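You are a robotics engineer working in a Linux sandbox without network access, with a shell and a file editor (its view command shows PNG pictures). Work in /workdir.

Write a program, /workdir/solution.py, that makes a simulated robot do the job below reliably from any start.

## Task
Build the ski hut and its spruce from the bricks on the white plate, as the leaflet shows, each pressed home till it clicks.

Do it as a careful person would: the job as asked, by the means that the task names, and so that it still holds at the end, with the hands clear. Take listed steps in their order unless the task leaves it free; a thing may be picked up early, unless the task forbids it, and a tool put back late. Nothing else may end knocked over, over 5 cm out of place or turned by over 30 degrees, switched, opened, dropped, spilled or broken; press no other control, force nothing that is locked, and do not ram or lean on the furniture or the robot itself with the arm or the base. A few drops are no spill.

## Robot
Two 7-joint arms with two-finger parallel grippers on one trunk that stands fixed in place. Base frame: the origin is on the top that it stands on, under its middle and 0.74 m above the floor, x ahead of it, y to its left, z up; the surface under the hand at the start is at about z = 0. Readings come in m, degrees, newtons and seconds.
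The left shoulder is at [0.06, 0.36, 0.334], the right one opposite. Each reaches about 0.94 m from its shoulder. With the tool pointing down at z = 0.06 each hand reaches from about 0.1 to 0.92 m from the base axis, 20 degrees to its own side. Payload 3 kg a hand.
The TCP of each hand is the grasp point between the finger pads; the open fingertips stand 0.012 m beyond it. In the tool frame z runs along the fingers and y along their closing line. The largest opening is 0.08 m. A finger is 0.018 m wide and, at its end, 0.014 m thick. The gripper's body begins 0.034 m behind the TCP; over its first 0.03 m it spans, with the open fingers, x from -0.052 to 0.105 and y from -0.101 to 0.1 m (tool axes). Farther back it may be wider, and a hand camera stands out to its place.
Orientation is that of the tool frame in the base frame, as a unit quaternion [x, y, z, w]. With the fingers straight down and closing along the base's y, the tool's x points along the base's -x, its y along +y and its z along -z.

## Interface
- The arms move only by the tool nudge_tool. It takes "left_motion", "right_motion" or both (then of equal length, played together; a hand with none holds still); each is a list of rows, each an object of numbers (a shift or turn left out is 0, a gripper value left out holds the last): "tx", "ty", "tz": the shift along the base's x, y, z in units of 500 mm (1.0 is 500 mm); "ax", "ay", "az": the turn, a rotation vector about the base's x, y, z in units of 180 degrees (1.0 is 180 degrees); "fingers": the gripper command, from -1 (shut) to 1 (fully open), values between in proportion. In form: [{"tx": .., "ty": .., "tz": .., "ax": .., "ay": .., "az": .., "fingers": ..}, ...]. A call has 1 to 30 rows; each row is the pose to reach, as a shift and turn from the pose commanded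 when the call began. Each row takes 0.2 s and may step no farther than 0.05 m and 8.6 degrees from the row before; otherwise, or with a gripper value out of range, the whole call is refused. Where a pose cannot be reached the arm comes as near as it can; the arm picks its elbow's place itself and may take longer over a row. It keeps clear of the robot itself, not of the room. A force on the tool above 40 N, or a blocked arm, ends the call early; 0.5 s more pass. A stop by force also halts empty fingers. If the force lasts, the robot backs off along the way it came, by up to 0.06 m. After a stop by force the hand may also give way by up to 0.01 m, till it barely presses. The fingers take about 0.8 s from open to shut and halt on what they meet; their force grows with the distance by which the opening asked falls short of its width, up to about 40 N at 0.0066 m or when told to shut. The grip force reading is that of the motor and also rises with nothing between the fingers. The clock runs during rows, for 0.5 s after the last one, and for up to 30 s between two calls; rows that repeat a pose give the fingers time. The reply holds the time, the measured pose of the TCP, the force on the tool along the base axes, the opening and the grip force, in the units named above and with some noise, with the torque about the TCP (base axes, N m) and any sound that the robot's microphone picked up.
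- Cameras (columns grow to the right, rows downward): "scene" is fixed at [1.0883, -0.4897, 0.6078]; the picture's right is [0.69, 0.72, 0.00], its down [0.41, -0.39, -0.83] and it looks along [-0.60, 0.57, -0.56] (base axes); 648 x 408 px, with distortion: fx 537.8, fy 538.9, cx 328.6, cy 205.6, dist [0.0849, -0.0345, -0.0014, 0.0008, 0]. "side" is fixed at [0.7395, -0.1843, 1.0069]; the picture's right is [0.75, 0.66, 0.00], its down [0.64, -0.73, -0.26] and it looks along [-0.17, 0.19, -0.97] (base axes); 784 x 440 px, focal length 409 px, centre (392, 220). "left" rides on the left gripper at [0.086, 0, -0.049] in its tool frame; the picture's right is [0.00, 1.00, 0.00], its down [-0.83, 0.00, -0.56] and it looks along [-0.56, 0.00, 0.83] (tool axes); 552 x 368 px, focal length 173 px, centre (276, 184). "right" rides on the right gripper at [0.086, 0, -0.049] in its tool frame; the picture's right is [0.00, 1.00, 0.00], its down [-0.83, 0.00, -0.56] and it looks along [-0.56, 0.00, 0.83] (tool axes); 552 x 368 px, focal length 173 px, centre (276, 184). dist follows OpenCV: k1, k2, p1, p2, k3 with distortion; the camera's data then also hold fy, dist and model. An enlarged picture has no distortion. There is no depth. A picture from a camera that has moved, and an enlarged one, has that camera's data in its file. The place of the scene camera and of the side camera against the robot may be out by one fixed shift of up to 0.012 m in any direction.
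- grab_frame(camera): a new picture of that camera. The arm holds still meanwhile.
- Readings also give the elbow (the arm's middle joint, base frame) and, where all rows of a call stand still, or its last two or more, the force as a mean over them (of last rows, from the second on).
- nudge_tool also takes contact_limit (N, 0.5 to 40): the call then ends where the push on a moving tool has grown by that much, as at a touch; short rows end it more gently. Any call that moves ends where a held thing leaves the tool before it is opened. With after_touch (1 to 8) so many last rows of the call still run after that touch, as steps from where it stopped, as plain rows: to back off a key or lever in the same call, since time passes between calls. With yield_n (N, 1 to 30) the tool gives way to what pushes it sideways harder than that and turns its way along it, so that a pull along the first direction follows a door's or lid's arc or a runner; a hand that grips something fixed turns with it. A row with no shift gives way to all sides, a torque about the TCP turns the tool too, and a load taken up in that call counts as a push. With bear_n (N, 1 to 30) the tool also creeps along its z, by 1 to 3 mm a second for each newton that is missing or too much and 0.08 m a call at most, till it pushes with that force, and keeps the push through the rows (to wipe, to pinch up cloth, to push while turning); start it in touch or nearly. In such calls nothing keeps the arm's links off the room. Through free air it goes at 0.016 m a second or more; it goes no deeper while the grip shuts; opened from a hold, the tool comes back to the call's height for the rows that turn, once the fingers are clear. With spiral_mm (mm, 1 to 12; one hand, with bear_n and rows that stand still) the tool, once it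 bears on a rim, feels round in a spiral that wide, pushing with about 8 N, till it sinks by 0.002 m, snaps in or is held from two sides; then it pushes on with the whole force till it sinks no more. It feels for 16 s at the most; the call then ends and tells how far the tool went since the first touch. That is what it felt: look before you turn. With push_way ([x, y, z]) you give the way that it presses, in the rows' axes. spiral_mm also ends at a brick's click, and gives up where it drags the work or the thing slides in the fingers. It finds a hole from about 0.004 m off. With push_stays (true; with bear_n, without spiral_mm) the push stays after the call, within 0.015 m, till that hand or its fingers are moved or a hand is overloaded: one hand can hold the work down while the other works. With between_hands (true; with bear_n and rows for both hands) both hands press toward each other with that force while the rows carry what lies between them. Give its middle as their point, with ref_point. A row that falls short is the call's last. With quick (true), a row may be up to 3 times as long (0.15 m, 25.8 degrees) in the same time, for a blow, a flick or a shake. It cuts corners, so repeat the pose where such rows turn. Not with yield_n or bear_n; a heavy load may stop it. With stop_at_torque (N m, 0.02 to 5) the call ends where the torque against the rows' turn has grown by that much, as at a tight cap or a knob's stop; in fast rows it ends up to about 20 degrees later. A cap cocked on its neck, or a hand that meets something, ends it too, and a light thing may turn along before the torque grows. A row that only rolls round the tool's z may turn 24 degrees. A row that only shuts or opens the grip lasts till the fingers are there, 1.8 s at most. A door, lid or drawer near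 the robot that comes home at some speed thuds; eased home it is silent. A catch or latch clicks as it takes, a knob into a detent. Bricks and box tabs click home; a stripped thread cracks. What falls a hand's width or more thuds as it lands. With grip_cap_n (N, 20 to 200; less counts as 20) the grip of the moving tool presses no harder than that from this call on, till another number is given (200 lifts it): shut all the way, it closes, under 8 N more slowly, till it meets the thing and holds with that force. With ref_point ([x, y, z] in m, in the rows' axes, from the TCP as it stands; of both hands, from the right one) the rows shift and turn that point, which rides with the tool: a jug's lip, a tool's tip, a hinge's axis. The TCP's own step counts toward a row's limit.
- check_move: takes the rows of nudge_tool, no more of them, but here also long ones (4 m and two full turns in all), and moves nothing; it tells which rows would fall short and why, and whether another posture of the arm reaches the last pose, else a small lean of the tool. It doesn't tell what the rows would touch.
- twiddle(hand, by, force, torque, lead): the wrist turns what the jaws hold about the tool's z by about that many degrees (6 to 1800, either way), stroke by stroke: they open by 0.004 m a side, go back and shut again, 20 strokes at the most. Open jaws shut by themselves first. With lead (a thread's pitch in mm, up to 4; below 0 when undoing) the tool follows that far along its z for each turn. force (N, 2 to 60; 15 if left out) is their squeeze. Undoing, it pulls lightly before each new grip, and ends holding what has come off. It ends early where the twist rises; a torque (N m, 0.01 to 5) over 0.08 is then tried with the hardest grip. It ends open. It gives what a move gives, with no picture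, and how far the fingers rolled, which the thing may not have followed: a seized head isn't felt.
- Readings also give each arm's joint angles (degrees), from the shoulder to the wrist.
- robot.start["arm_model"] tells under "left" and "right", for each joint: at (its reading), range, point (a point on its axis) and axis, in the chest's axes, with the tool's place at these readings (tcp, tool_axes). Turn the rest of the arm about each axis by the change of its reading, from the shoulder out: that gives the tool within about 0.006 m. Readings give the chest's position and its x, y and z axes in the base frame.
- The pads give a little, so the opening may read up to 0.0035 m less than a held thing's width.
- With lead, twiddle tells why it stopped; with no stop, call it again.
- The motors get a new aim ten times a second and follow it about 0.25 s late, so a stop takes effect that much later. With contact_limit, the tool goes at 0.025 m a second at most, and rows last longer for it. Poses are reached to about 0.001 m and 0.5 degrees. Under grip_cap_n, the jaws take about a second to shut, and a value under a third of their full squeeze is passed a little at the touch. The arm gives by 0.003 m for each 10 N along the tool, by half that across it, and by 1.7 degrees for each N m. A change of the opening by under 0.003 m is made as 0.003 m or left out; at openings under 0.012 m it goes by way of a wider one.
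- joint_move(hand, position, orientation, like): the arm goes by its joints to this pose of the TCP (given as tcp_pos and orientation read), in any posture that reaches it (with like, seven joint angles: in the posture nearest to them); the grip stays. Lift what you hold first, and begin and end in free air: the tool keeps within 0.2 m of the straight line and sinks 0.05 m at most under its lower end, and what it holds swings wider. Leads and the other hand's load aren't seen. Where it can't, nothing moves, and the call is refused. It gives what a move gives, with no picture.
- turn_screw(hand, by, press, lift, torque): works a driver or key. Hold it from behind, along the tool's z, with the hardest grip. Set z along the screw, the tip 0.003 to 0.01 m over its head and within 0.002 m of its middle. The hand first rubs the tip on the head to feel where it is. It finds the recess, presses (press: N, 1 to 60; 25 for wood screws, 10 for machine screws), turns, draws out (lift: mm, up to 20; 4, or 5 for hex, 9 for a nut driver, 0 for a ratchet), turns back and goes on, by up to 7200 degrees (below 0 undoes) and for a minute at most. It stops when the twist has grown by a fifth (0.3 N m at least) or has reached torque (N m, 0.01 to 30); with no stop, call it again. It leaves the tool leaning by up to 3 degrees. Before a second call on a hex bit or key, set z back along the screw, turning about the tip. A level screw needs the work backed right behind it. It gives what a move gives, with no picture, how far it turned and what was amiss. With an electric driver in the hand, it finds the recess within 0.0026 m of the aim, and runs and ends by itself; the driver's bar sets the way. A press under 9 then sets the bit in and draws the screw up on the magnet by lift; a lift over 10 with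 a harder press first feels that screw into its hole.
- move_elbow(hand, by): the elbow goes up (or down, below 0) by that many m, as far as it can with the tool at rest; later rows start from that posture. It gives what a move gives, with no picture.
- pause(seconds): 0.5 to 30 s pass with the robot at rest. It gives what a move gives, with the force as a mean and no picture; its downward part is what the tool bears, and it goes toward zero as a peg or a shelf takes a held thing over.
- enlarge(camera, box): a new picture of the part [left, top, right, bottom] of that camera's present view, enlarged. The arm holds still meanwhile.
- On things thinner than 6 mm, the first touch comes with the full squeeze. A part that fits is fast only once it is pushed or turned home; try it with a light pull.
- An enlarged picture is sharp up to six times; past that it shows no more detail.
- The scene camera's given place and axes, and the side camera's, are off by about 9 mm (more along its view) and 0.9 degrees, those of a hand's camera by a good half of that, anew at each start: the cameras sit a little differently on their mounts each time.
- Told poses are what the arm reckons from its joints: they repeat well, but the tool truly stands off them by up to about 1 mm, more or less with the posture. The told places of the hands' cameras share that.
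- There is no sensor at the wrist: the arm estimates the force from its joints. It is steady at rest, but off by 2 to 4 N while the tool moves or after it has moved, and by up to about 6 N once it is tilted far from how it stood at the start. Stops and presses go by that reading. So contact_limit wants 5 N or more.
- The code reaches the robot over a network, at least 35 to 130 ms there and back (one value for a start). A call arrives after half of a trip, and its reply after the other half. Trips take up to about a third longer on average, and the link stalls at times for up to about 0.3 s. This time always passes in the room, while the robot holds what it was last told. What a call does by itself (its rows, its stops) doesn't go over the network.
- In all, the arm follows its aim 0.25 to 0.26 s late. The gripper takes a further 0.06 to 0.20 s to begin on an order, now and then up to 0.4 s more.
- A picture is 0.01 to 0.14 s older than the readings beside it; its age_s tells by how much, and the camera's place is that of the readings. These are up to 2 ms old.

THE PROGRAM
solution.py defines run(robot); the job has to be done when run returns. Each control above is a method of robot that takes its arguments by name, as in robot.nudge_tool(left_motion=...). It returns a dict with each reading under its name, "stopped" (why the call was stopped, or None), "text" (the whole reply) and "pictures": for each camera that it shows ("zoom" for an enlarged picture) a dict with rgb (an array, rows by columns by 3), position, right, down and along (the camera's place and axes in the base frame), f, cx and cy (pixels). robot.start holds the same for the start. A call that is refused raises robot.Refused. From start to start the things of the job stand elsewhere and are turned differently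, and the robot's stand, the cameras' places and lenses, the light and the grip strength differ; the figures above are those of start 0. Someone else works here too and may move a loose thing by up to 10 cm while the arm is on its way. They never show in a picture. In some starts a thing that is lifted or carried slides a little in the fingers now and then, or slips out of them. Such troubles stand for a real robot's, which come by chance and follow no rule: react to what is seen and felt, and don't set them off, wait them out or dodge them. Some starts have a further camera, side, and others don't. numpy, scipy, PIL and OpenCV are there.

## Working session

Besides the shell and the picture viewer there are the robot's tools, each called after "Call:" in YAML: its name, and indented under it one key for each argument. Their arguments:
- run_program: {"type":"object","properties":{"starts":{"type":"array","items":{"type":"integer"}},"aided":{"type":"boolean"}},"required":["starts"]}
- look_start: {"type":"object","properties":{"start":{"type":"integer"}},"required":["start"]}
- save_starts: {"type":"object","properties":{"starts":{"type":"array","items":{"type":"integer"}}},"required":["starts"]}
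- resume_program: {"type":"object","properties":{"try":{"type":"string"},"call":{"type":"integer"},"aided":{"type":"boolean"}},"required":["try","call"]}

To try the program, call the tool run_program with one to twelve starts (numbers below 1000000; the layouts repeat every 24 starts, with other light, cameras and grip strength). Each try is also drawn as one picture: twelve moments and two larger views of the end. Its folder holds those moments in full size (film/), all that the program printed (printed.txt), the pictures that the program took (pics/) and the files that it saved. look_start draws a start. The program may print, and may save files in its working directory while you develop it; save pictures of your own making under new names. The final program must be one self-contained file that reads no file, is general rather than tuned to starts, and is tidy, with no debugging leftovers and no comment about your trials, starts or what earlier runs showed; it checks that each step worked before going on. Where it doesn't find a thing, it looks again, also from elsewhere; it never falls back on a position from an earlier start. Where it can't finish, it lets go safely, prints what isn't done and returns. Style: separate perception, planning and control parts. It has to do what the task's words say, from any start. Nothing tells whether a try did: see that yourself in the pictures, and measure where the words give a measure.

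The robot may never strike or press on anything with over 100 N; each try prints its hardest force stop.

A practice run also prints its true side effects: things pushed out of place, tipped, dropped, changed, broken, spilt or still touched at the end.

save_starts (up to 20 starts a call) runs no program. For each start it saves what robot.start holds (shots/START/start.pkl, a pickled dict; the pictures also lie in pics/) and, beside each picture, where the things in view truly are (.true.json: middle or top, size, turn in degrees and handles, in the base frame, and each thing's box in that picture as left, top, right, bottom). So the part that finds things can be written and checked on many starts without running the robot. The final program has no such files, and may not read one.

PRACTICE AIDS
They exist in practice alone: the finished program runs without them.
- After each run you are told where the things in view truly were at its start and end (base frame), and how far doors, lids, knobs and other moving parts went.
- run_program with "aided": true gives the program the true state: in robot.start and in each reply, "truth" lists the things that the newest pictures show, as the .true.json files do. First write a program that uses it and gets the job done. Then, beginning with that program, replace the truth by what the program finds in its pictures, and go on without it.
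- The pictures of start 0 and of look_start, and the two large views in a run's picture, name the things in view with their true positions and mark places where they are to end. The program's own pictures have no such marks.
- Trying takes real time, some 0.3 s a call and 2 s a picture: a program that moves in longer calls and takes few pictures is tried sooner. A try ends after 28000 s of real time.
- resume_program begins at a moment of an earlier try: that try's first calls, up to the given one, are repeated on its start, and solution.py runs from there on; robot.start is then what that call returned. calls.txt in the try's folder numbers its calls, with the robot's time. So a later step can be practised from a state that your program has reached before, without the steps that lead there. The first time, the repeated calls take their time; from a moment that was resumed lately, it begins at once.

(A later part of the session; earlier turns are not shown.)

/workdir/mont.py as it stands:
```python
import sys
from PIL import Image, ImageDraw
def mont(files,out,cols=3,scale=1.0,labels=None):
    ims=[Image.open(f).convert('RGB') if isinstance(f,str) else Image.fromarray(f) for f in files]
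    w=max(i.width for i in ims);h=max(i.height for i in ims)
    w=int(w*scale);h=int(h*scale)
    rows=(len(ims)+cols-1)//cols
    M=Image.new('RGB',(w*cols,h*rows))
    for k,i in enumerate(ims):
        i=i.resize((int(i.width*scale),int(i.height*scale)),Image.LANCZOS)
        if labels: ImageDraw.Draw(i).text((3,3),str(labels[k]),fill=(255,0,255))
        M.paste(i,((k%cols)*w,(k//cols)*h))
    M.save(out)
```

View /workdir/v/a.png

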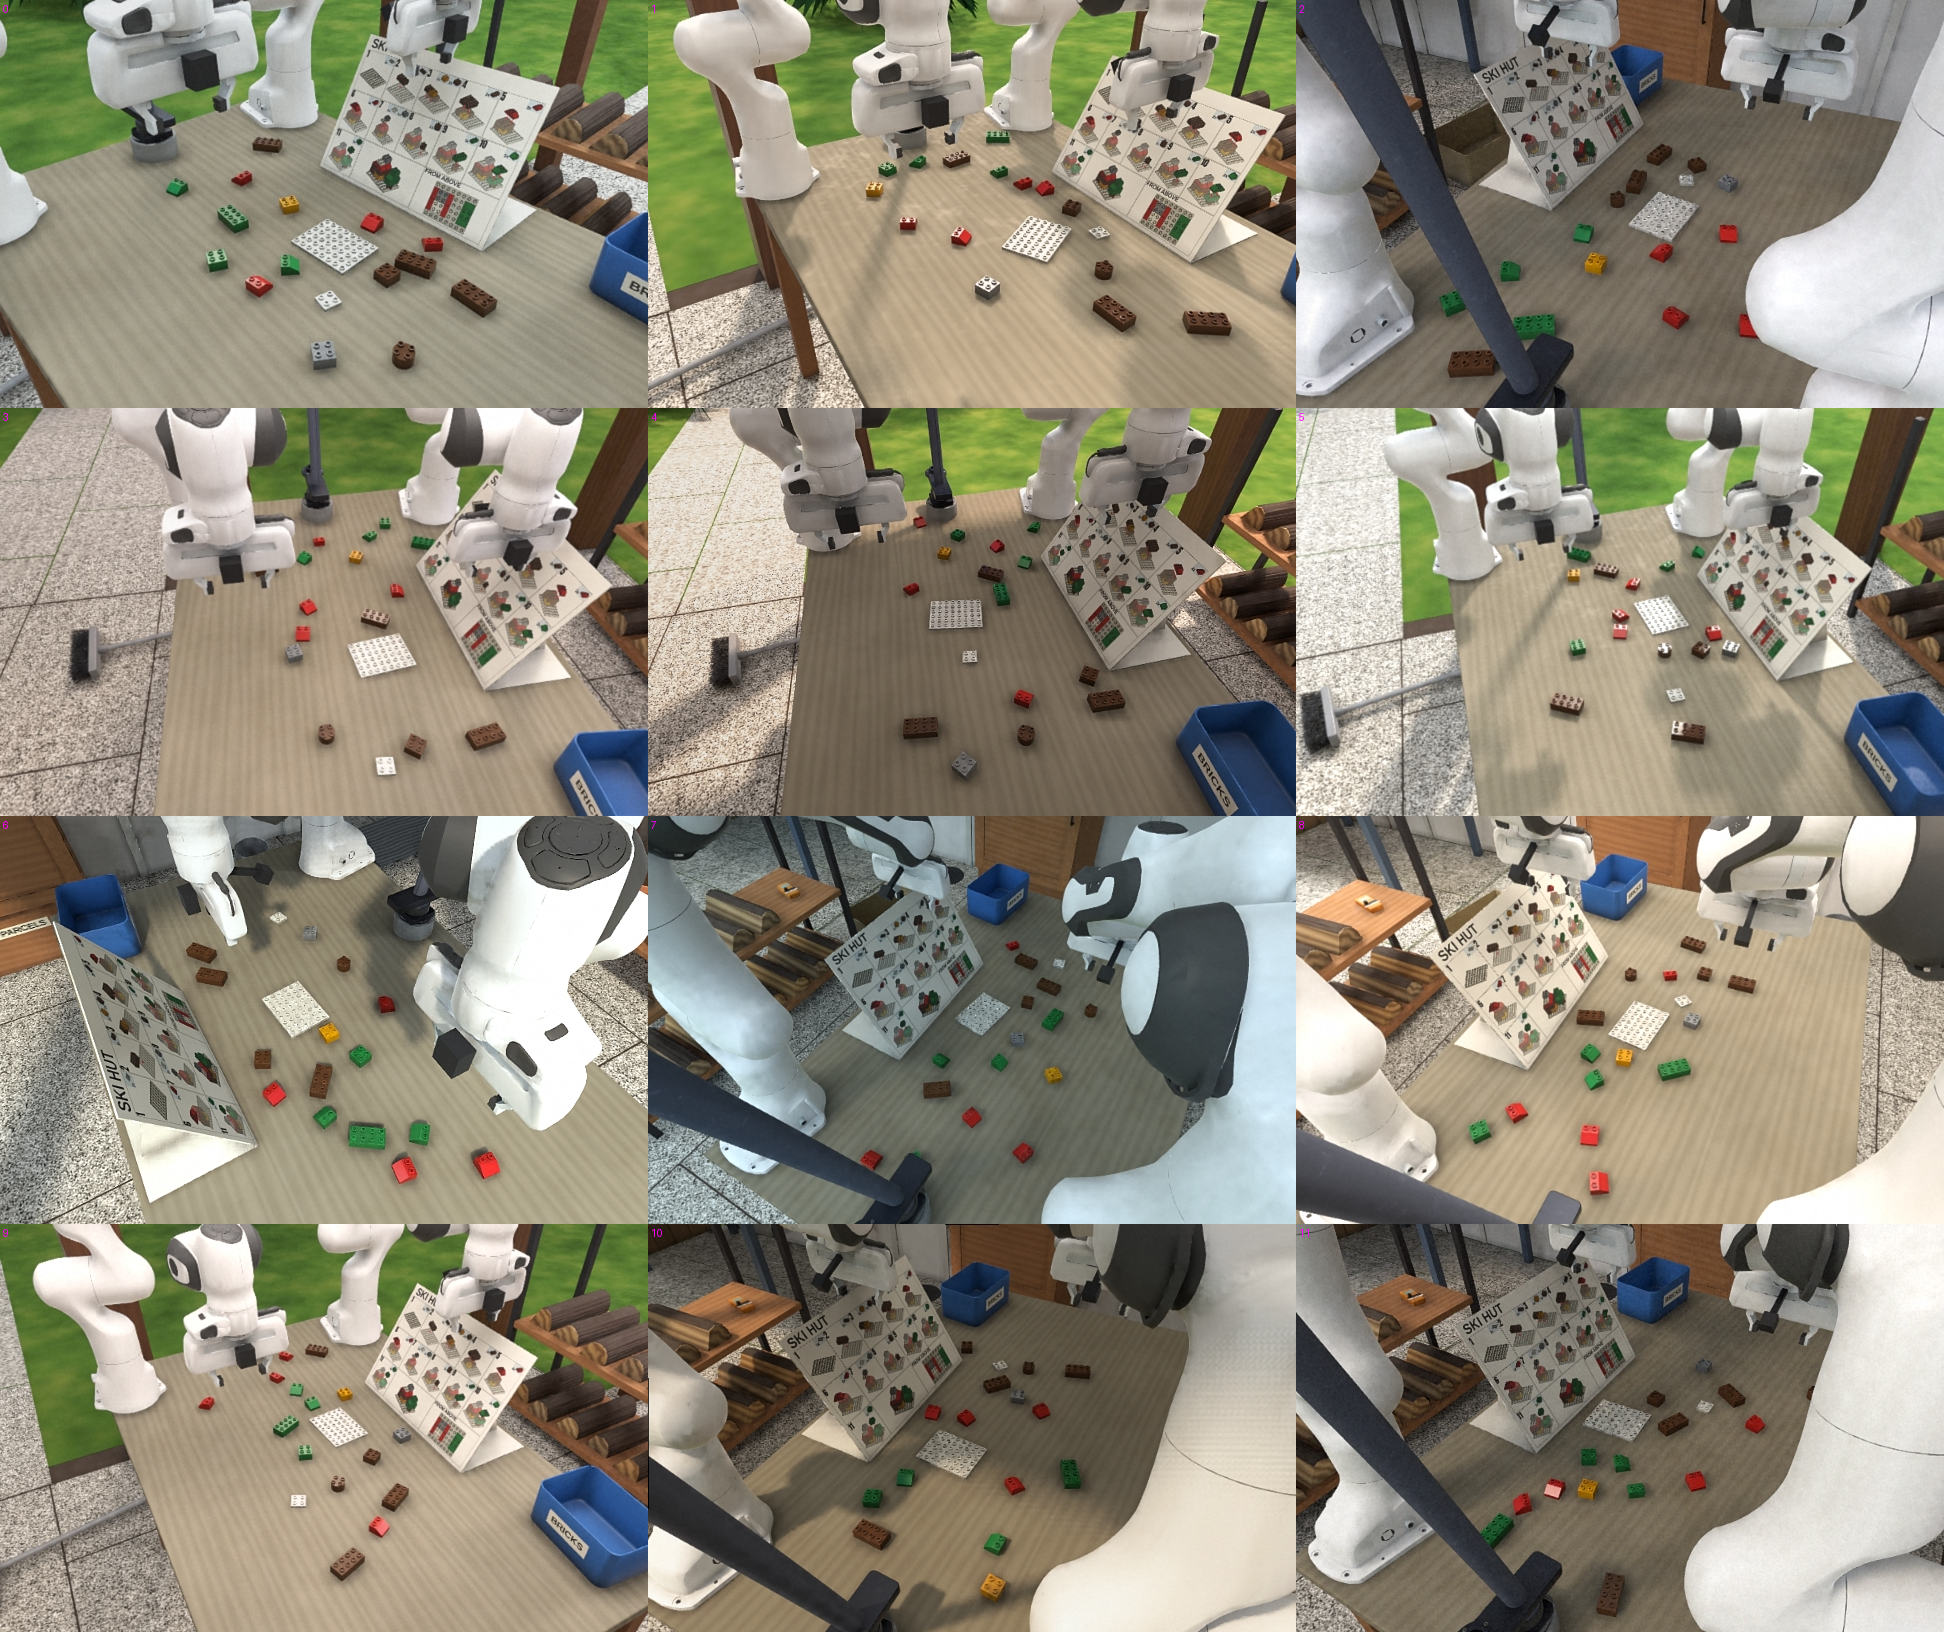

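View /workdir/v/b.png

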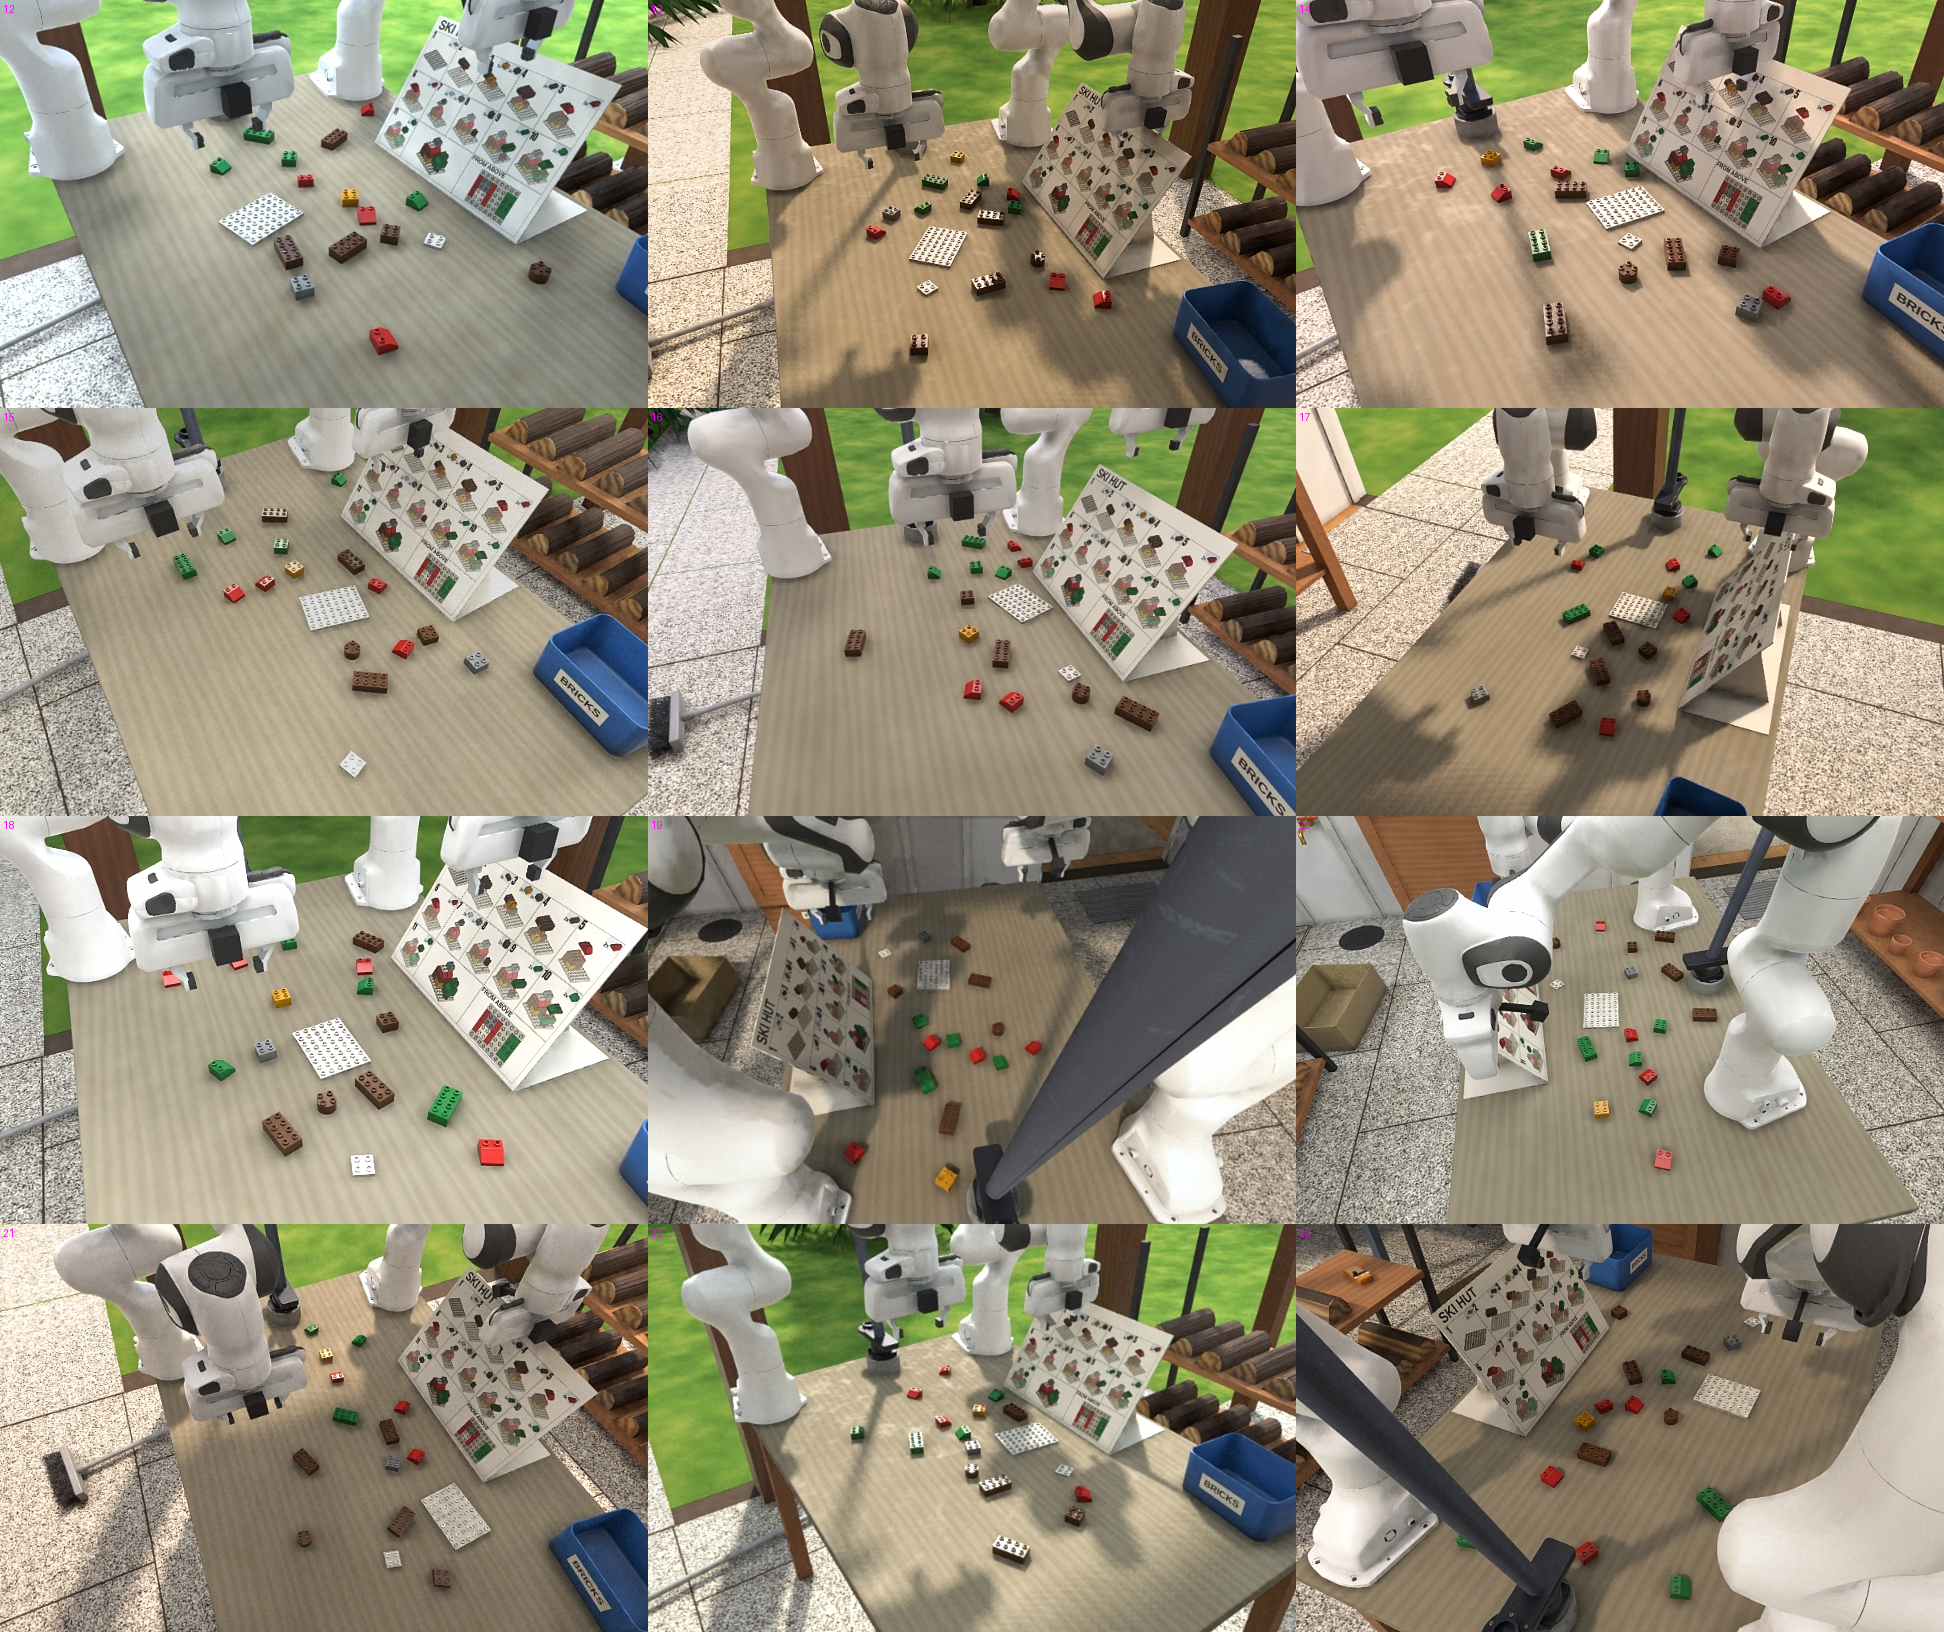

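```bash
cd /workdir; cat > tr.py <<'E'
import json,glob,pickle
def truth(i):
    T={}
    for f in glob.glob(f'shots/{i}/pics/*.true.json'):
        for t in json.load(open(f))['things']:
            T[(t['name'],tuple(t['centre']))]=t
    return list(T.values())
def start(i): return pickle.load(open(f'shots/{i}/start.pkl','rb'))
E
python3 -c "
from tr import *
import collections
for i in range(24):
    T=truth(i); s=start(i)
    print(i,len(T),list(s['pictures']),s['left_tcp_pos'],s['right_tcp_pos'],s['left_orientation'],s['right_orientation'],s['chest position'], s['arm_model']['left']['point'][0], s['arm_model']['right']['point'][0])
    print('   plate',[(t['centre'],t['yaw']) for t in T if 'base plate' in t['name']], 'tilts',set(t['tilt'] for t in T), 'x',min(t['centre'][0] for t in T),max(t['centre'][0] for t in T),'y',min(t['centre'][1] for t in T),max(t['centre'][1] for t in T))
print(collections.Counter((t['name'],tuple(t['size'])) for i in range(24) for t in truth(i)))
"
```

```text
0 16 ['scene', 'right', 'left', 'side'] [0.5525, 0.2643, 0.2935] [0.5161, -0.1786, 0.3265] [0.0, 1.0, 0.0, 0.0] [0.0, 1.0, 0.0, 0.0] [0.0, -0.0001, 0.334] [0.06, 0.36, 0.0] [0.06, -0.36, 0.0]
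   plate [([0.539, 0.055, 0.005], -178.0)] tilts {0} x 0.159 0.79 y -0.135 0.202
1 16 ['scene', 'right', 'left', 'side'] [0.6461, 0.1841, 0.2612] [0.5682, -0.2287, 0.2822] [0.0, 1.0, 0.0, 0.0] [0.0, 1.0, 0.0, 0.0] [-0.0, 0.0, 0.3342] [0.06, 0.36, 0.0] [0.06, -0.36, 0.0]
   plate [([0.554, 0.019, 0.005], -61.0)] tilts {0} x 0.121 0.888 y -0.187 0.213
2 16 ['scene', 'right', 'left', 'side'] [0.5338, 0.236, 0.2924] [0.5256, -0.1648, 0.2769] [0.001, 1.0, 0.0, 0.0] [0.0, 1.0, 0.0, 0.0] [0.0001, 0.0001, 0.334] [0.06, 0.36, 0.0] [0.06, -0.36, 0.0]
   plate [([0.507, 0.014, 0.005], 174.0)] tilts {0} x 0.046 0.713 y -0.217 0.199
3 16 ['scene', 'right', 'left', 'side'] [0.6212, 0.2364, 0.2376] [0.6166, -0.239, 0.267] [0.0, 1.0, 0.0, 0.0] [0.001, 1.0, 0.0, 0.001] [0.0002, -0.0002, 0.3341] [0.06, 0.36, 0.0] [0.06, -0.36, 0.0]
   plate [([0.604, 0.043, 0.005], 96.0)] tilts {0} x 0.155 0.854 y -0.185 0.274
4 16 ['scene', 'right', 'left', 'side'] [0.6048, 0.2611, 0.3044] [0.5046, -0.235, 0.2684] [0.0, 1.0, 0.0, 0.0] [-0.001, 1.0, -0.001, -0.001] [0.0001, -0.0001, 0.3342] [0.06, 0.36, 0.0] [0.06, -0.36, 0.0]
   plate [([0.482, -0.052, 0.005], 79.0)] tilts {0} x 0.051 0.863 y -0.178 0.262
5 16 ['scene', 'right', 'left', 'side'] [0.5536, 0.255, 0.2681] [0.5031, -0.2101, 0.2915] [0.0, 1.0, 0.0, 0.0] [0.0, 1.0, 0.0, 0.0] [0.0, -0.0, 0.334] [0.06, 0.36, 0.0] [0.06, -0.36, 0.0]
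   plate [([0.438, 0.075, 0.005], 2.0)] tilts {0} x 0.116 0.803 y -0.219 0.281
6 16 ['scene', 'right', 'left', 'side'] [0.3538, 0.5272, 0.3327] [0.484, 0.032, 0.2454] [-0.001, 1.0, 0.0, 0.001] [0.0, 1.0, 0.001, 0.0] [0.0002, 0.0, 0.334] [0.06, 0.36, 0.0] [0.06, -0.36, 0.0]
   plate [([0.382, 0.091, 0.005], -85.0)] tilts {0} x 0.204 0.515 y -0.202 0.567
7 16 ['scene', 'right', 'left', 'side'] [0.5664, 0.342, 0.2676] [0.5321, -0.172, 0.2786] [0.002, 1.0, 0.0, 0.0] [0.0, 1.0, 0.0, -0.001] [-0.0001, 0.0001, 0.3341] [0.06, 0.36, 0.0] [0.06, -0.36, 0.0]
   plate [([0.523, 0.122, 0.005], 171.0)] tilts {0} x 0.05 0.824 y -0.146 0.183
8 16 ['scene', 'right', 'left', 'side'] [0.5628, 0.2771, 0.2968] [0.5891, -0.129, 0.2547] [-0.003, 1.0, 0.001, 0.002] [0.001, 1.0, 0.001, 0.0] [0.0001, -0.0001, 0.334] [0.06, 0.36, 0.0] [0.06, -0.36, 0.0]
   plate [([0.524, 0.059, 0.005], 173.0)] tilts {0} x 0.144 0.861 y -0.131 0.195
9 16 ['scene', 'right', 'left', 'side'] [0.6103, 0.3084, 0.3149] [0.4976, -0.1826, 0.275] [0.0, 1.0, 0.0, 0.0] [0.0, 1.0, 0.0, -0.001] [0.0001, -0.0002, 0.3339] [0.06, 0.36, 0.0] [0.06, -0.36, 0.0]
   plate [([0.447, 0.069, 0.005], -176.0)] tilts {0} x 0.077 0.827 y -0.194 0.19
10 16 ['scene', 'right', 'left', 'side'] [0.5292, 0.3691, 0.2605] [0.6447, -0.1222, 0.3044] [0.0, 1.0, 0.0, 0.0] [0.0, 1.0, 0.0, 0.0] [0.0, -0.0001, 0.334] [0.06, 0.36, 0.0] [0.06, -0.36, 0.0]
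   plate [([0.415, 0.086, 0.005], 87.0)] tilts {0} x 0.164 0.816 y -0.167 0.246
11 16 ['scene', 'right', 'left', 'side'] [0.6301, 0.2828, 0.2683] [0.6135, -0.1451, 0.2569] [0.001, 1.0, 0.0, 0.0] [0.0, 1.0, 0.0, 0.0] [0.0001, -0.0, 0.3339] [0.06, 0.36, 0.0] [0.06, -0.36, 0.0]
   plate [([0.49, 0.141, 0.005], 94.0)] tilts {0} x 0.111 0.798 y -0.216 0.166
12 16 ['scene', 'right', 'left', 'side'] [0.645, 0.2227, 0.3084] [0.5349, -0.2002, 0.2546] [0.001, 1.0, 0.0, 0.001] [0.0, 1.0, 0.0, 0.001] [-0.0, 0.0002, 0.3338] [0.06, 0.36, 0.0] [0.06, -0.36, 0.0]
   plate [([0.442, -0.12, 0.005], -75.0)] tilts {0} x 0.167 0.819 y -0.15 0.303
13 16 ['scene', 'right', 'left', 'side'] [0.5812, 0.3721, 0.2371] [0.5425, -0.1509, 0.2689] [0.0, 1.0, 0.0, 0.0] [0.0, 1.0, 0.0, 0.0] [-0.0001, 0.0001, 0.334] [0.06, 0.36, 0.0] [0.06, -0.36, 0.0]
   plate [([0.504, -0.06, 0.005], 144.0)] tilts {0} x 0.128 0.788 y -0.185 0.194
14 16 ['scene', 'right', 'left', 'side'] [0.5738, 0.2566, 0.2424] [0.5581, -0.2435, 0.3444] [0.0, 1.0, 0.0, 0.0] [0.0, 1.0, 0.0, 0.0] [-0.0001, 0.0001, 0.3339] [0.06, 0.36, 0.0] [0.06, -0.36, 0.0]
   plate [([0.488, 0.108, 0.005], -98.0)] tilts {0} x 0.159 0.829 y -0.152 0.171
15 16 ['scene', 'right', 'left', 'side'] [0.5256, 0.2159, 0.2806] [0.5275, -0.2348, 0.2917] [0.0, 1.0, 0.0, 0.0] [0.0, 1.0, 0.0, 0.0] [0.0, 0.0, 0.3341] [0.06, 0.36, 0.0] [0.06, -0.36, 0.0]
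   plate [([0.565, 0.047, 0.005], 74.0)] tilts {0} x 0.179 0.872 y -0.174 0.314
16 16 ['scene', 'right', 'left', 'side'] [0.4715, 0.3937, 0.3456] [0.567, -0.0369, 0.2824] [-0.001, 1.0, 0.0, 0.001] [0.0, 1.0, 0.0, 0.0] [-0.0001, 0.0001, 0.3339] [0.06, 0.36, 0.0] [0.06, -0.36, 0.0]
   plate [([0.428, 0.149, 0.005], -162.0)] tilts {0} x 0.111 0.868 y -0.238 0.237
17 16 ['scene', 'right', 'left', 'side'] [0.4506, 0.3321, 0.3151] [0.6285, -0.1023, 0.3144] [0.0, 1.0, 0.0, 0.0] [0.001, 1.0, 0.0, 0.0] [-0.0001, -0.0001, 0.3339] [0.06, 0.36, 0.0] [0.06, -0.36, 0.0]
   plate [([0.421, 0.05, 0.005], 88.0)] tilts {0} x 0.111 0.806 y -0.185 0.18
18 16 ['scene', 'right', 'left', 'side'] [0.618, 0.2268, 0.3254] [0.5771, -0.1654, 0.2611] [0.0, 1.0, 0.0, 0.0] [0.0, 1.0, 0.0, 0.0] [0.0001, -0.0, 0.3342] [0.06, 0.36, 0.0] [0.06, -0.36, 0.0]
   plate [([0.516, 0.004, 0.005], 2.0)] tilts {0} x 0.192 0.816 y -0.22 0.211
19 16 ['scene', 'right', 'left', 'side'] [0.5848, 0.2291, 0.2857] [0.6466, -0.2481, 0.3075] [0.0, 1.0, 0.0, 0.0] [0.0, 1.0, 0.0, 0.0] [0.0001, 0.0001, 0.334] [0.06, 0.36, 0.0] [0.06, -0.36, 0.0]
   plate [([0.67, 0.045, 0.005], 173.0)] tilts {0} x 0.06 0.854 y -0.178 0.264
20 16 ['scene', 'right', 'left', 'side'] [0.5472, 0.3043, 0.2465] [0.4734, -0.1074, 0.249] [0.0, 1.0, 0.0, 0.0] [0.0, 1.0, -0.001, -0.001] [0.0, 0.0001, 0.334] [0.06, 0.36, 0.0] [0.06, -0.36, 0.0]
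   plate [([0.319, 0.036, 0.005], -100.0)] tilts {0} x 0.049 0.428 y -0.343 0.481
21 16 ['scene', 'right', 'left', 'side'] [0.5441, 0.3529, 0.2407] [0.5264, -0.2206, 0.2828] [0.001, 1.0, 0.0, 0.0] [0.001, 1.0, 0.0, -0.001] [-0.0001, -0.0002, 0.334] [0.06, 0.36, 0.0] [0.06, -0.36, 0.0]
   plate [([0.773, 0.127, 0.005], 5.0)] tilts {0} x 0.098 0.878 y -0.204 0.163
22 16 ['scene', 'right', 'left', 'side'] [0.4951, 0.2615, 0.253] [0.5236, -0.134, 0.3451] [0.001, 1.0, 0.0, 0.0] [-0.001, 1.0, 0.0, 0.002] [0.0, 0.0, 0.3341] [0.06, 0.36, 0.0] [0.06, -0.36, 0.0]
   plate [([0.564, 0.116, 0.005], 81.0)] tilts {0} x 0.138 0.847 y -0.144 0.174
23 16 ['scene', 'right', 'left', 'side'] [0.4776, 0.1994, 0.3182] [0.5384, -0.2293, 0.2522] [-0.002, 1.0, 0.0, 0.0] [0.0, 1.0, 0.0, 0.0] [0.0001, -0.0001, 0.3339] [0.06, 0.36, 0.0] [0.06, -0.36, 0.0]
   plate [([0.603, -0.126, 0.005], 86.0)] tilts {0} x 0.118 0.898 y -0.188 0.233
Counter({('red two-by-two sloped brick', (0.032, 0.032, 0.023)): 96, ('brown two-by-four brick', (0.064, 0.032, 0.023)): 72, ('green two-by-two sloped brick', (0.032, 0.032, 0.023)): 48, ('white base plate', (0.128, 0.096, 0.011)): 24, ('brown two-by-two brick', (0.032, 0.032, 0.023)): 24, ('yellow two-by-two brick', (0.032, 0.032, 0.023)): 24, ('grey two-by-two brick', (0.032, 0.032, 0.023)): 24, ('white two-by-two building plate', (0.032, 0.032, 0.011)): 24, ('brown round brick', (0.032, 0.032, 0.023)): 24, ('green two-by-four brick', (0.064, 0.032, 0.023)): 24})
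```

```bash
cd /workdir; cat > solution.py <<'E'
import numpy as np
from PIL import Image
def run(robot):
    rows=[{"tx":-0.05*(i+1)*0.9*0.5,"ty":0.02*(i+1),"tz":0.04*(i+1)} for i in range(10)]
    r=robot.nudge_tool(left_motion=rows)
    print(r['text'])
    print(r.keys(), r['pictures'].keys())
    r=robot.enlarge(camera='scene',box=[385,30,648,280])
    p=r['pictures']['zoom']; print({k:(v if k!='rgb' else v.shape) for k,v in p.items()})
    print(r['text'])
    for y in (40,110,180):
        for x in (385,470,540):
            r=robot.enlarge(camera='scene',box=[x,y,x+108,y+90])
            p=r['pictures']['zoom']; print({k:(v if k!='rgb' else v.shape) for k,v in p.items()})
E
```

```text
(no output)
```

Call:
run_program:
  starts: [18]

```text
start 18: the program ran to its end; ended at 4 s after 11 calls; force stops 0; side effects: none; picture: runs/003_start18/film.png
truly, at the start (base frame, m): white base plate middle [0.516, 0.004, 0.005], turned 2.0 degrees; brown two-by-four brick middle [0.664, -0.138, 0.012], turned 13.0 degrees; brown two-by-two brick middle [0.502, 0.124, 0.012], turned -94.0 degrees; yellow two-by-two brick middle [0.353, -0.033, 0.012], turned 176.0 degrees; brown two-by-four brick middle [0.242, 0.211, 0.012], turned 28.0 degrees; brown two-by-four brick middle [0.641, 0.028, 0.012], turned 12.0 degrees; red two-by-two sloped brick middle [0.192, -0.078, 0.012], turned 10.0 degrees; red two-by-two sloped brick middle [0.198, -0.22, 0.012], turned -6.0 degrees; red two-by-two sloped brick middle [0.324, 0.162, 0.012], turned -19.0 degrees; red two-by-two sloped brick middle [0.816, 0.128, 0.012], turned -25.0 degrees; grey two-by-two brick middle [0.483, -0.107, 0.012], turned -178.0 degrees; white two-by-two building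 plate middle [0.76, -0.049, 0.005], turned -110.0 degrees; brown round brick middle [0.637, -0.054, 0.012], turned 86.0 degrees; green two-by-four brick middle [0.716, 0.115, 0.012], turned -54.0 degrees; green two-by-two sloped brick middle [0.493, -0.188, 0.012], turned 115.0 degrees; green two-by-two sloped brick middle [0.386, 0.135, 0.012], turned -120.0 degrees
truly, at the end (base frame, m): white base plate middle [0.516, 0.004, 0.005], turned 2.0 degrees; brown two-by-four brick middle [0.664, -0.138, 0.012], turned 13.0 degrees; brown two-by-two brick middle [0.502, 0.124, 0.012], turned -94.0 degrees; yellow two-by-two brick middle [0.353, -0.033, 0.012], turned 176.0 degrees; brown two-by-four brick middle [0.242, 0.211, 0.012], turned 28.0 degrees; brown two-by-four brick middle [0.641, 0.028, 0.012], turned 12.0 degrees; red two-by-two sloped brick middle [0.192, -0.078, 0.012], turned 10.0 degrees; red two-by-two sloped brick middle [0.198, -0.22, 0.012], turned -6.0 degrees; red two-by-two sloped brick middle [0.324, 0.162, 0.012], turned -19.0 degrees; red two-by-two sloped brick middle [0.816, 0.128, 0.012], turned -25.0 degrees; grey two-by-two brick middle [0.483, -0.107, 0.012], turned -178.0 degrees; white two-by-two building plate middle [0.76, -0.049, 0.005], turned -110.0 degrees; brown round brick middle [0.637, -0.054, 0.012], turned 86.0 degrees; green two-by-four brick middle [0.716, 0.115, 0.012], turned -54.0 degrees; green two-by-two sloped brick middle [0.493, -0.188, 0.012], turned 115.0 degrees; green two-by-two sloped brick middle [0.386, 0.135, 0.012], turned -120.0 degrees
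-0.7588]), 'along': array([-0.7057,  0.2788, -0.6513]), 'f': 884.7, 'cx': 114.7, 'cy': 287.5, 'age_s': 0.132, 'rgb': (411, 648, 3)}
1.66 times; it has an f, cx and cy of its own
{'position': array([ 1.1566, -0.2507,  0.6655]), 'right': array([0.3674, 0.9301, 0.    ]), 'down': array([ 0.6058, -0.2393, -0.7588]), 'along': array([-0.7057,  0.2788, -0.6513]), 'f': 2459.8, 'cx': -180.3, 'cy': 754.7, 'age_s': 0.119, 'rgb': (411, 648, 3)}
{'position': array([ 1.1566, -0.2507,  0.6655]), 'right': array([0.3674, 0.9301, 0.    ]), 'down': array([ 0.6058, -0.2393, -0.7588]), 'along': array([-0.7057,  0.2788, -0.6513]), 'f': 2459.8, 'cx': -562.1, 'cy': 751.4, 'age_s': 0.129, 'rgb': (411, 648, 3)}
{'position': array([ 1.1566, -0.2507,  0.6655]), 'right': array([0.3674, 0.9301, 0.    ]), 'down': array([ 0.6058, -0.2393, -0.7588]), 'along': array([-0.7057,  0.2788, -0.6513]), 'f': 2468.7, 'cx': -839.9, 'cy': 749.4, 'age_s': 0.116, 'rgb': (411, 648, 3)}
{'position': array([ 1.1566, -0.2507,  0.6655]), 'right': array([0.3674, 0.9301, 0.    ]), 'down': array([ 0.6058, -0.2393, -0.7588]), 'along': array([-0.7057,  0.2788, -0.6513]), 'f': 2446.7, 'cx': -179.0, 'cy': 435.7, 'age_s': 0.103, 'rgb': (411, 648, 3)}
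{'position': array([ 1.1566, -0.2507,  0.6655]), 'right': array([0.3674, 0.9301, 0.    ]), 'down': array([ 0.6058, -0.2393, -0.7588]), 'along': array([-0.7057,  0.2788, -0.6513]), 'f': 2455.4, 'cx': -563.1, 'cy': 435.1, 'age_s': 0.103, 'rgb': (411, 648, 3)}
{'position': array([ 1.1566, -0.2507,  0.6655]), 'right': array([0.3674, 0.9301, 0.    ]), 'down': array([ 0.6058, -0.2393, -0.7588]), 'along': array([-0.7057,  0.2788, -0.6513]), 'f': 2468.7, 'cx': -839.9, 'cy': 434.4, 'age_s': 0.103, 'rgb': (411, 648, 3)}
{'position': array([ 1.1566, -0.2507,  0.6655]), 'right': array([0.3674, 0.9301, 0.    ]), 'down': array([ 0.6058, -0.2393, -0.7588]), 'along': array([-0.7057,  0.2788, -0.6513]), 'f': 2440.2, 'cx': -178.1, 'cy': 116.7, 'age_s': 0.113, 'rgb': (411, 648, 3)}
{'position': array([ 1.1566, -0.2507,  0.6655]), 'right': array([0.3674, 0.9301, 0.    ]), 'down': array([ 0.6058, -0.2393, -0.7588]), 'along': array([-0.7057,  0.2788, -0.6513]), 'f': 2455.4, 'cx': -563.8, 'cy': 116.3, 'age_s': 0.123, 'rgb': (411, 648, 3)}
{'position': array([ 1.1566, -0.2507,  0.6655]), 'right': array([0.3674, 0.9301, 0.    ]), 'down': array([ 0.6058, -0.2393, -0.7588]), 'along': array([-0.7057,  0.2788, -0.6513]), 'f': 2468.7, 'cx': -839.9, 'cy': 116.3, 'age_s': 0.133, 'rgb': (411, 648, 3)}
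```

```bash
cd /workdir; ls runs/003_start18 runs/003_start18/pics; head -c 2500 runs/003_start18/printed.txt; cat runs/003_start18/calls.txt
```

```text
runs/003_start18:
calls.txt
film
film.png
pics
printed.txt
solution.py

runs/003_start18/pics:
000_left.json
000_left.png
000_right.json
000_right.png
000_scene.json
000_scene.png
000_side.json
000_side.png
002_zoom.json
002_zoom.png
003_zoom.json
003_zoom.png
004_zoom.json
004_zoom.png
005_zoom.json
005_zoom.png
006_zoom.json
006_zoom.png
007_zoom.json
007_zoom.png
008_zoom.json
008_zoom.png
009_zoom.json
009_zoom.png
010_zoom.json
010_zoom.png
011_zoom.json
011_zoom.png
time_s: 2.6
left_tcp_pos: [0.5058, 0.3271, 0.5253]
left_orientation: [0.0, 1.0, 0.0, 0.001]
left_wrist_force: [1.2, 1.6, -0.8]
left_moment: [-0.04, 0.28, 0.21]
left_opening: 0.08
left_grasp_force: 0.0
left_joint angles: [4.5, -19.4, -0.2, 110.9, 0.0, 88.4, 4.3]
left_elbow: [0.0328, 0.362, 0.6589]
right_tcp_pos: [0.5772, -0.1654, 0.2611]
right_orientation: [0.0, 1.0, 0.0, 0.0]
right_wrist_force: [-0.5, 0.3, 0.7]
right_moment: [-0.06, -0.08, 0.0]
right_opening: 0.08
right_grasp_force: 0.0
right_joint angles: [15.7, 5.5, 5.0, 122.8, -0.6, 51.8, 21.0]
right_elbow: [0.166, -0.323, 0.641]
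left joints allow a turn about the tool's z of: [220.0, -120.0]
chest position: [0.0001, -0.0, 0.3342]
chest axes: [[1.0, 0.0, 0.0], [0.0, 1.0, 0.0], [0.0, 0.0, 1.0]]
dict_keys(['stopped', 'text', 'time_s', 'left_tcp_pos', 'left_orientation', 'left_wrist_force', 'left_moment', 'left_opening', 'left_grasp_force', 'left_joint angles', 'left_elbow', 'right_tcp_pos', 'right_orientation', 'right_wrist_force', 'right_moment', 'right_opening', 'right_grasp_force', 'right_joint angles', 'right_elbow', "left joints allow a turn about the tool's z of", 'chest position', 'chest axes', 'pictures']) dict_keys([])
{'position': array([ 1.1566, -0.2507,  0.6655]), 'right': array([0.3674, 0.9301, 0.    ]), 'down': array([ 0.6058, -0.2393, -0.7588]), 'along': array([-0.7057,  0.2788, -0.6513]), 'f': 884.7, 'cx': 114.7, 'cy': 287.5, 'age_s': 0.132, 'rgb': (411, 648, 3)}
1.66 times; it has an f, cx and cy of its own
{'position': array([ 1.1566, -0.2507,  0.6655]), 'right': array([0.3674, 0.9301, 0.    ]), 'down': array([ 0.6058, -0.2393, -0.7588]), 'along': array([-0.7057,  0.2788, -0.6513]), 'f': 2459.8, 'cx': -180.3, 'cy': 754.7, 'age_s': 0.119, 'rgb': (411, 648, 3)}
{'position': array([ 1.1566, -0.2507,  0.6655]), 'right': array([0.3674, 0.9301, 0.    ]), 'down': array([ 0.6058, -0.2393, -0.7588]), 'along': array([-0.7057,  0.2788, -0.6513]), 'f': 2459.8, 'cx': -562.1, 'cy': 751.4, 'age_s': 0.129, 'rgb': (411, 648, 3)}
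{'position': array([ 1.1566, -0.2507,  0.6655]), 'right': array([0.3674, 0.9301, 0.    ]), 'down': array([ 0.6058, -0.2393, -0.7588]), 'along': array([-0.7057,  0.2788, -0.6513]), 'f': 2468.7, 'cx': -839.9, 'cy': 749.4, 'age_s': 0.116, 'rgb': (411, 648, 3)}
{'position': array([ 1.1566, -0.2507,  0.6655]), 'right': array([0.3674, 0.9301, 0.    ]), 'down': array([ 0.6058, -0.2393, -0.7588]), 'along': array([-0.7057,  0.2788, -0.6513]), 'f': 2446.7, 'cx': -179.0, 'cy': 435.7, 'age_s1 2.6 s nudge_tool
2 2.7 s enlarge
3 2.8 s enlarge
4 2.9 s enlarge
5 3.0 s enlarge
6 3.2 s enlarge
7 3.3 s enlarge
8 3.4 s enlarge
9 3.5 s enlarge
10 3.6 s enlarge
11 3.7 s enlarge
```

View /workdir/runs/003_start18/pics/002_zoom.png

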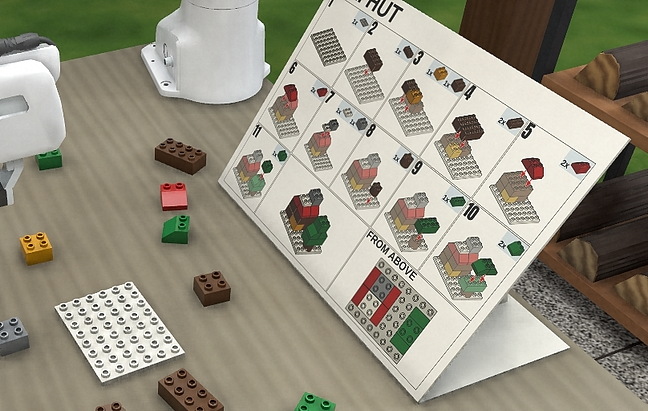

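```bash
cd /workdir; python3 -c "
from mont import *
mont([f'runs/003_start18/pics/{i:03d}_zoom.png' for i in range(3,12)],'v/a.png',3,1)
"
```

```text
(no output)
```

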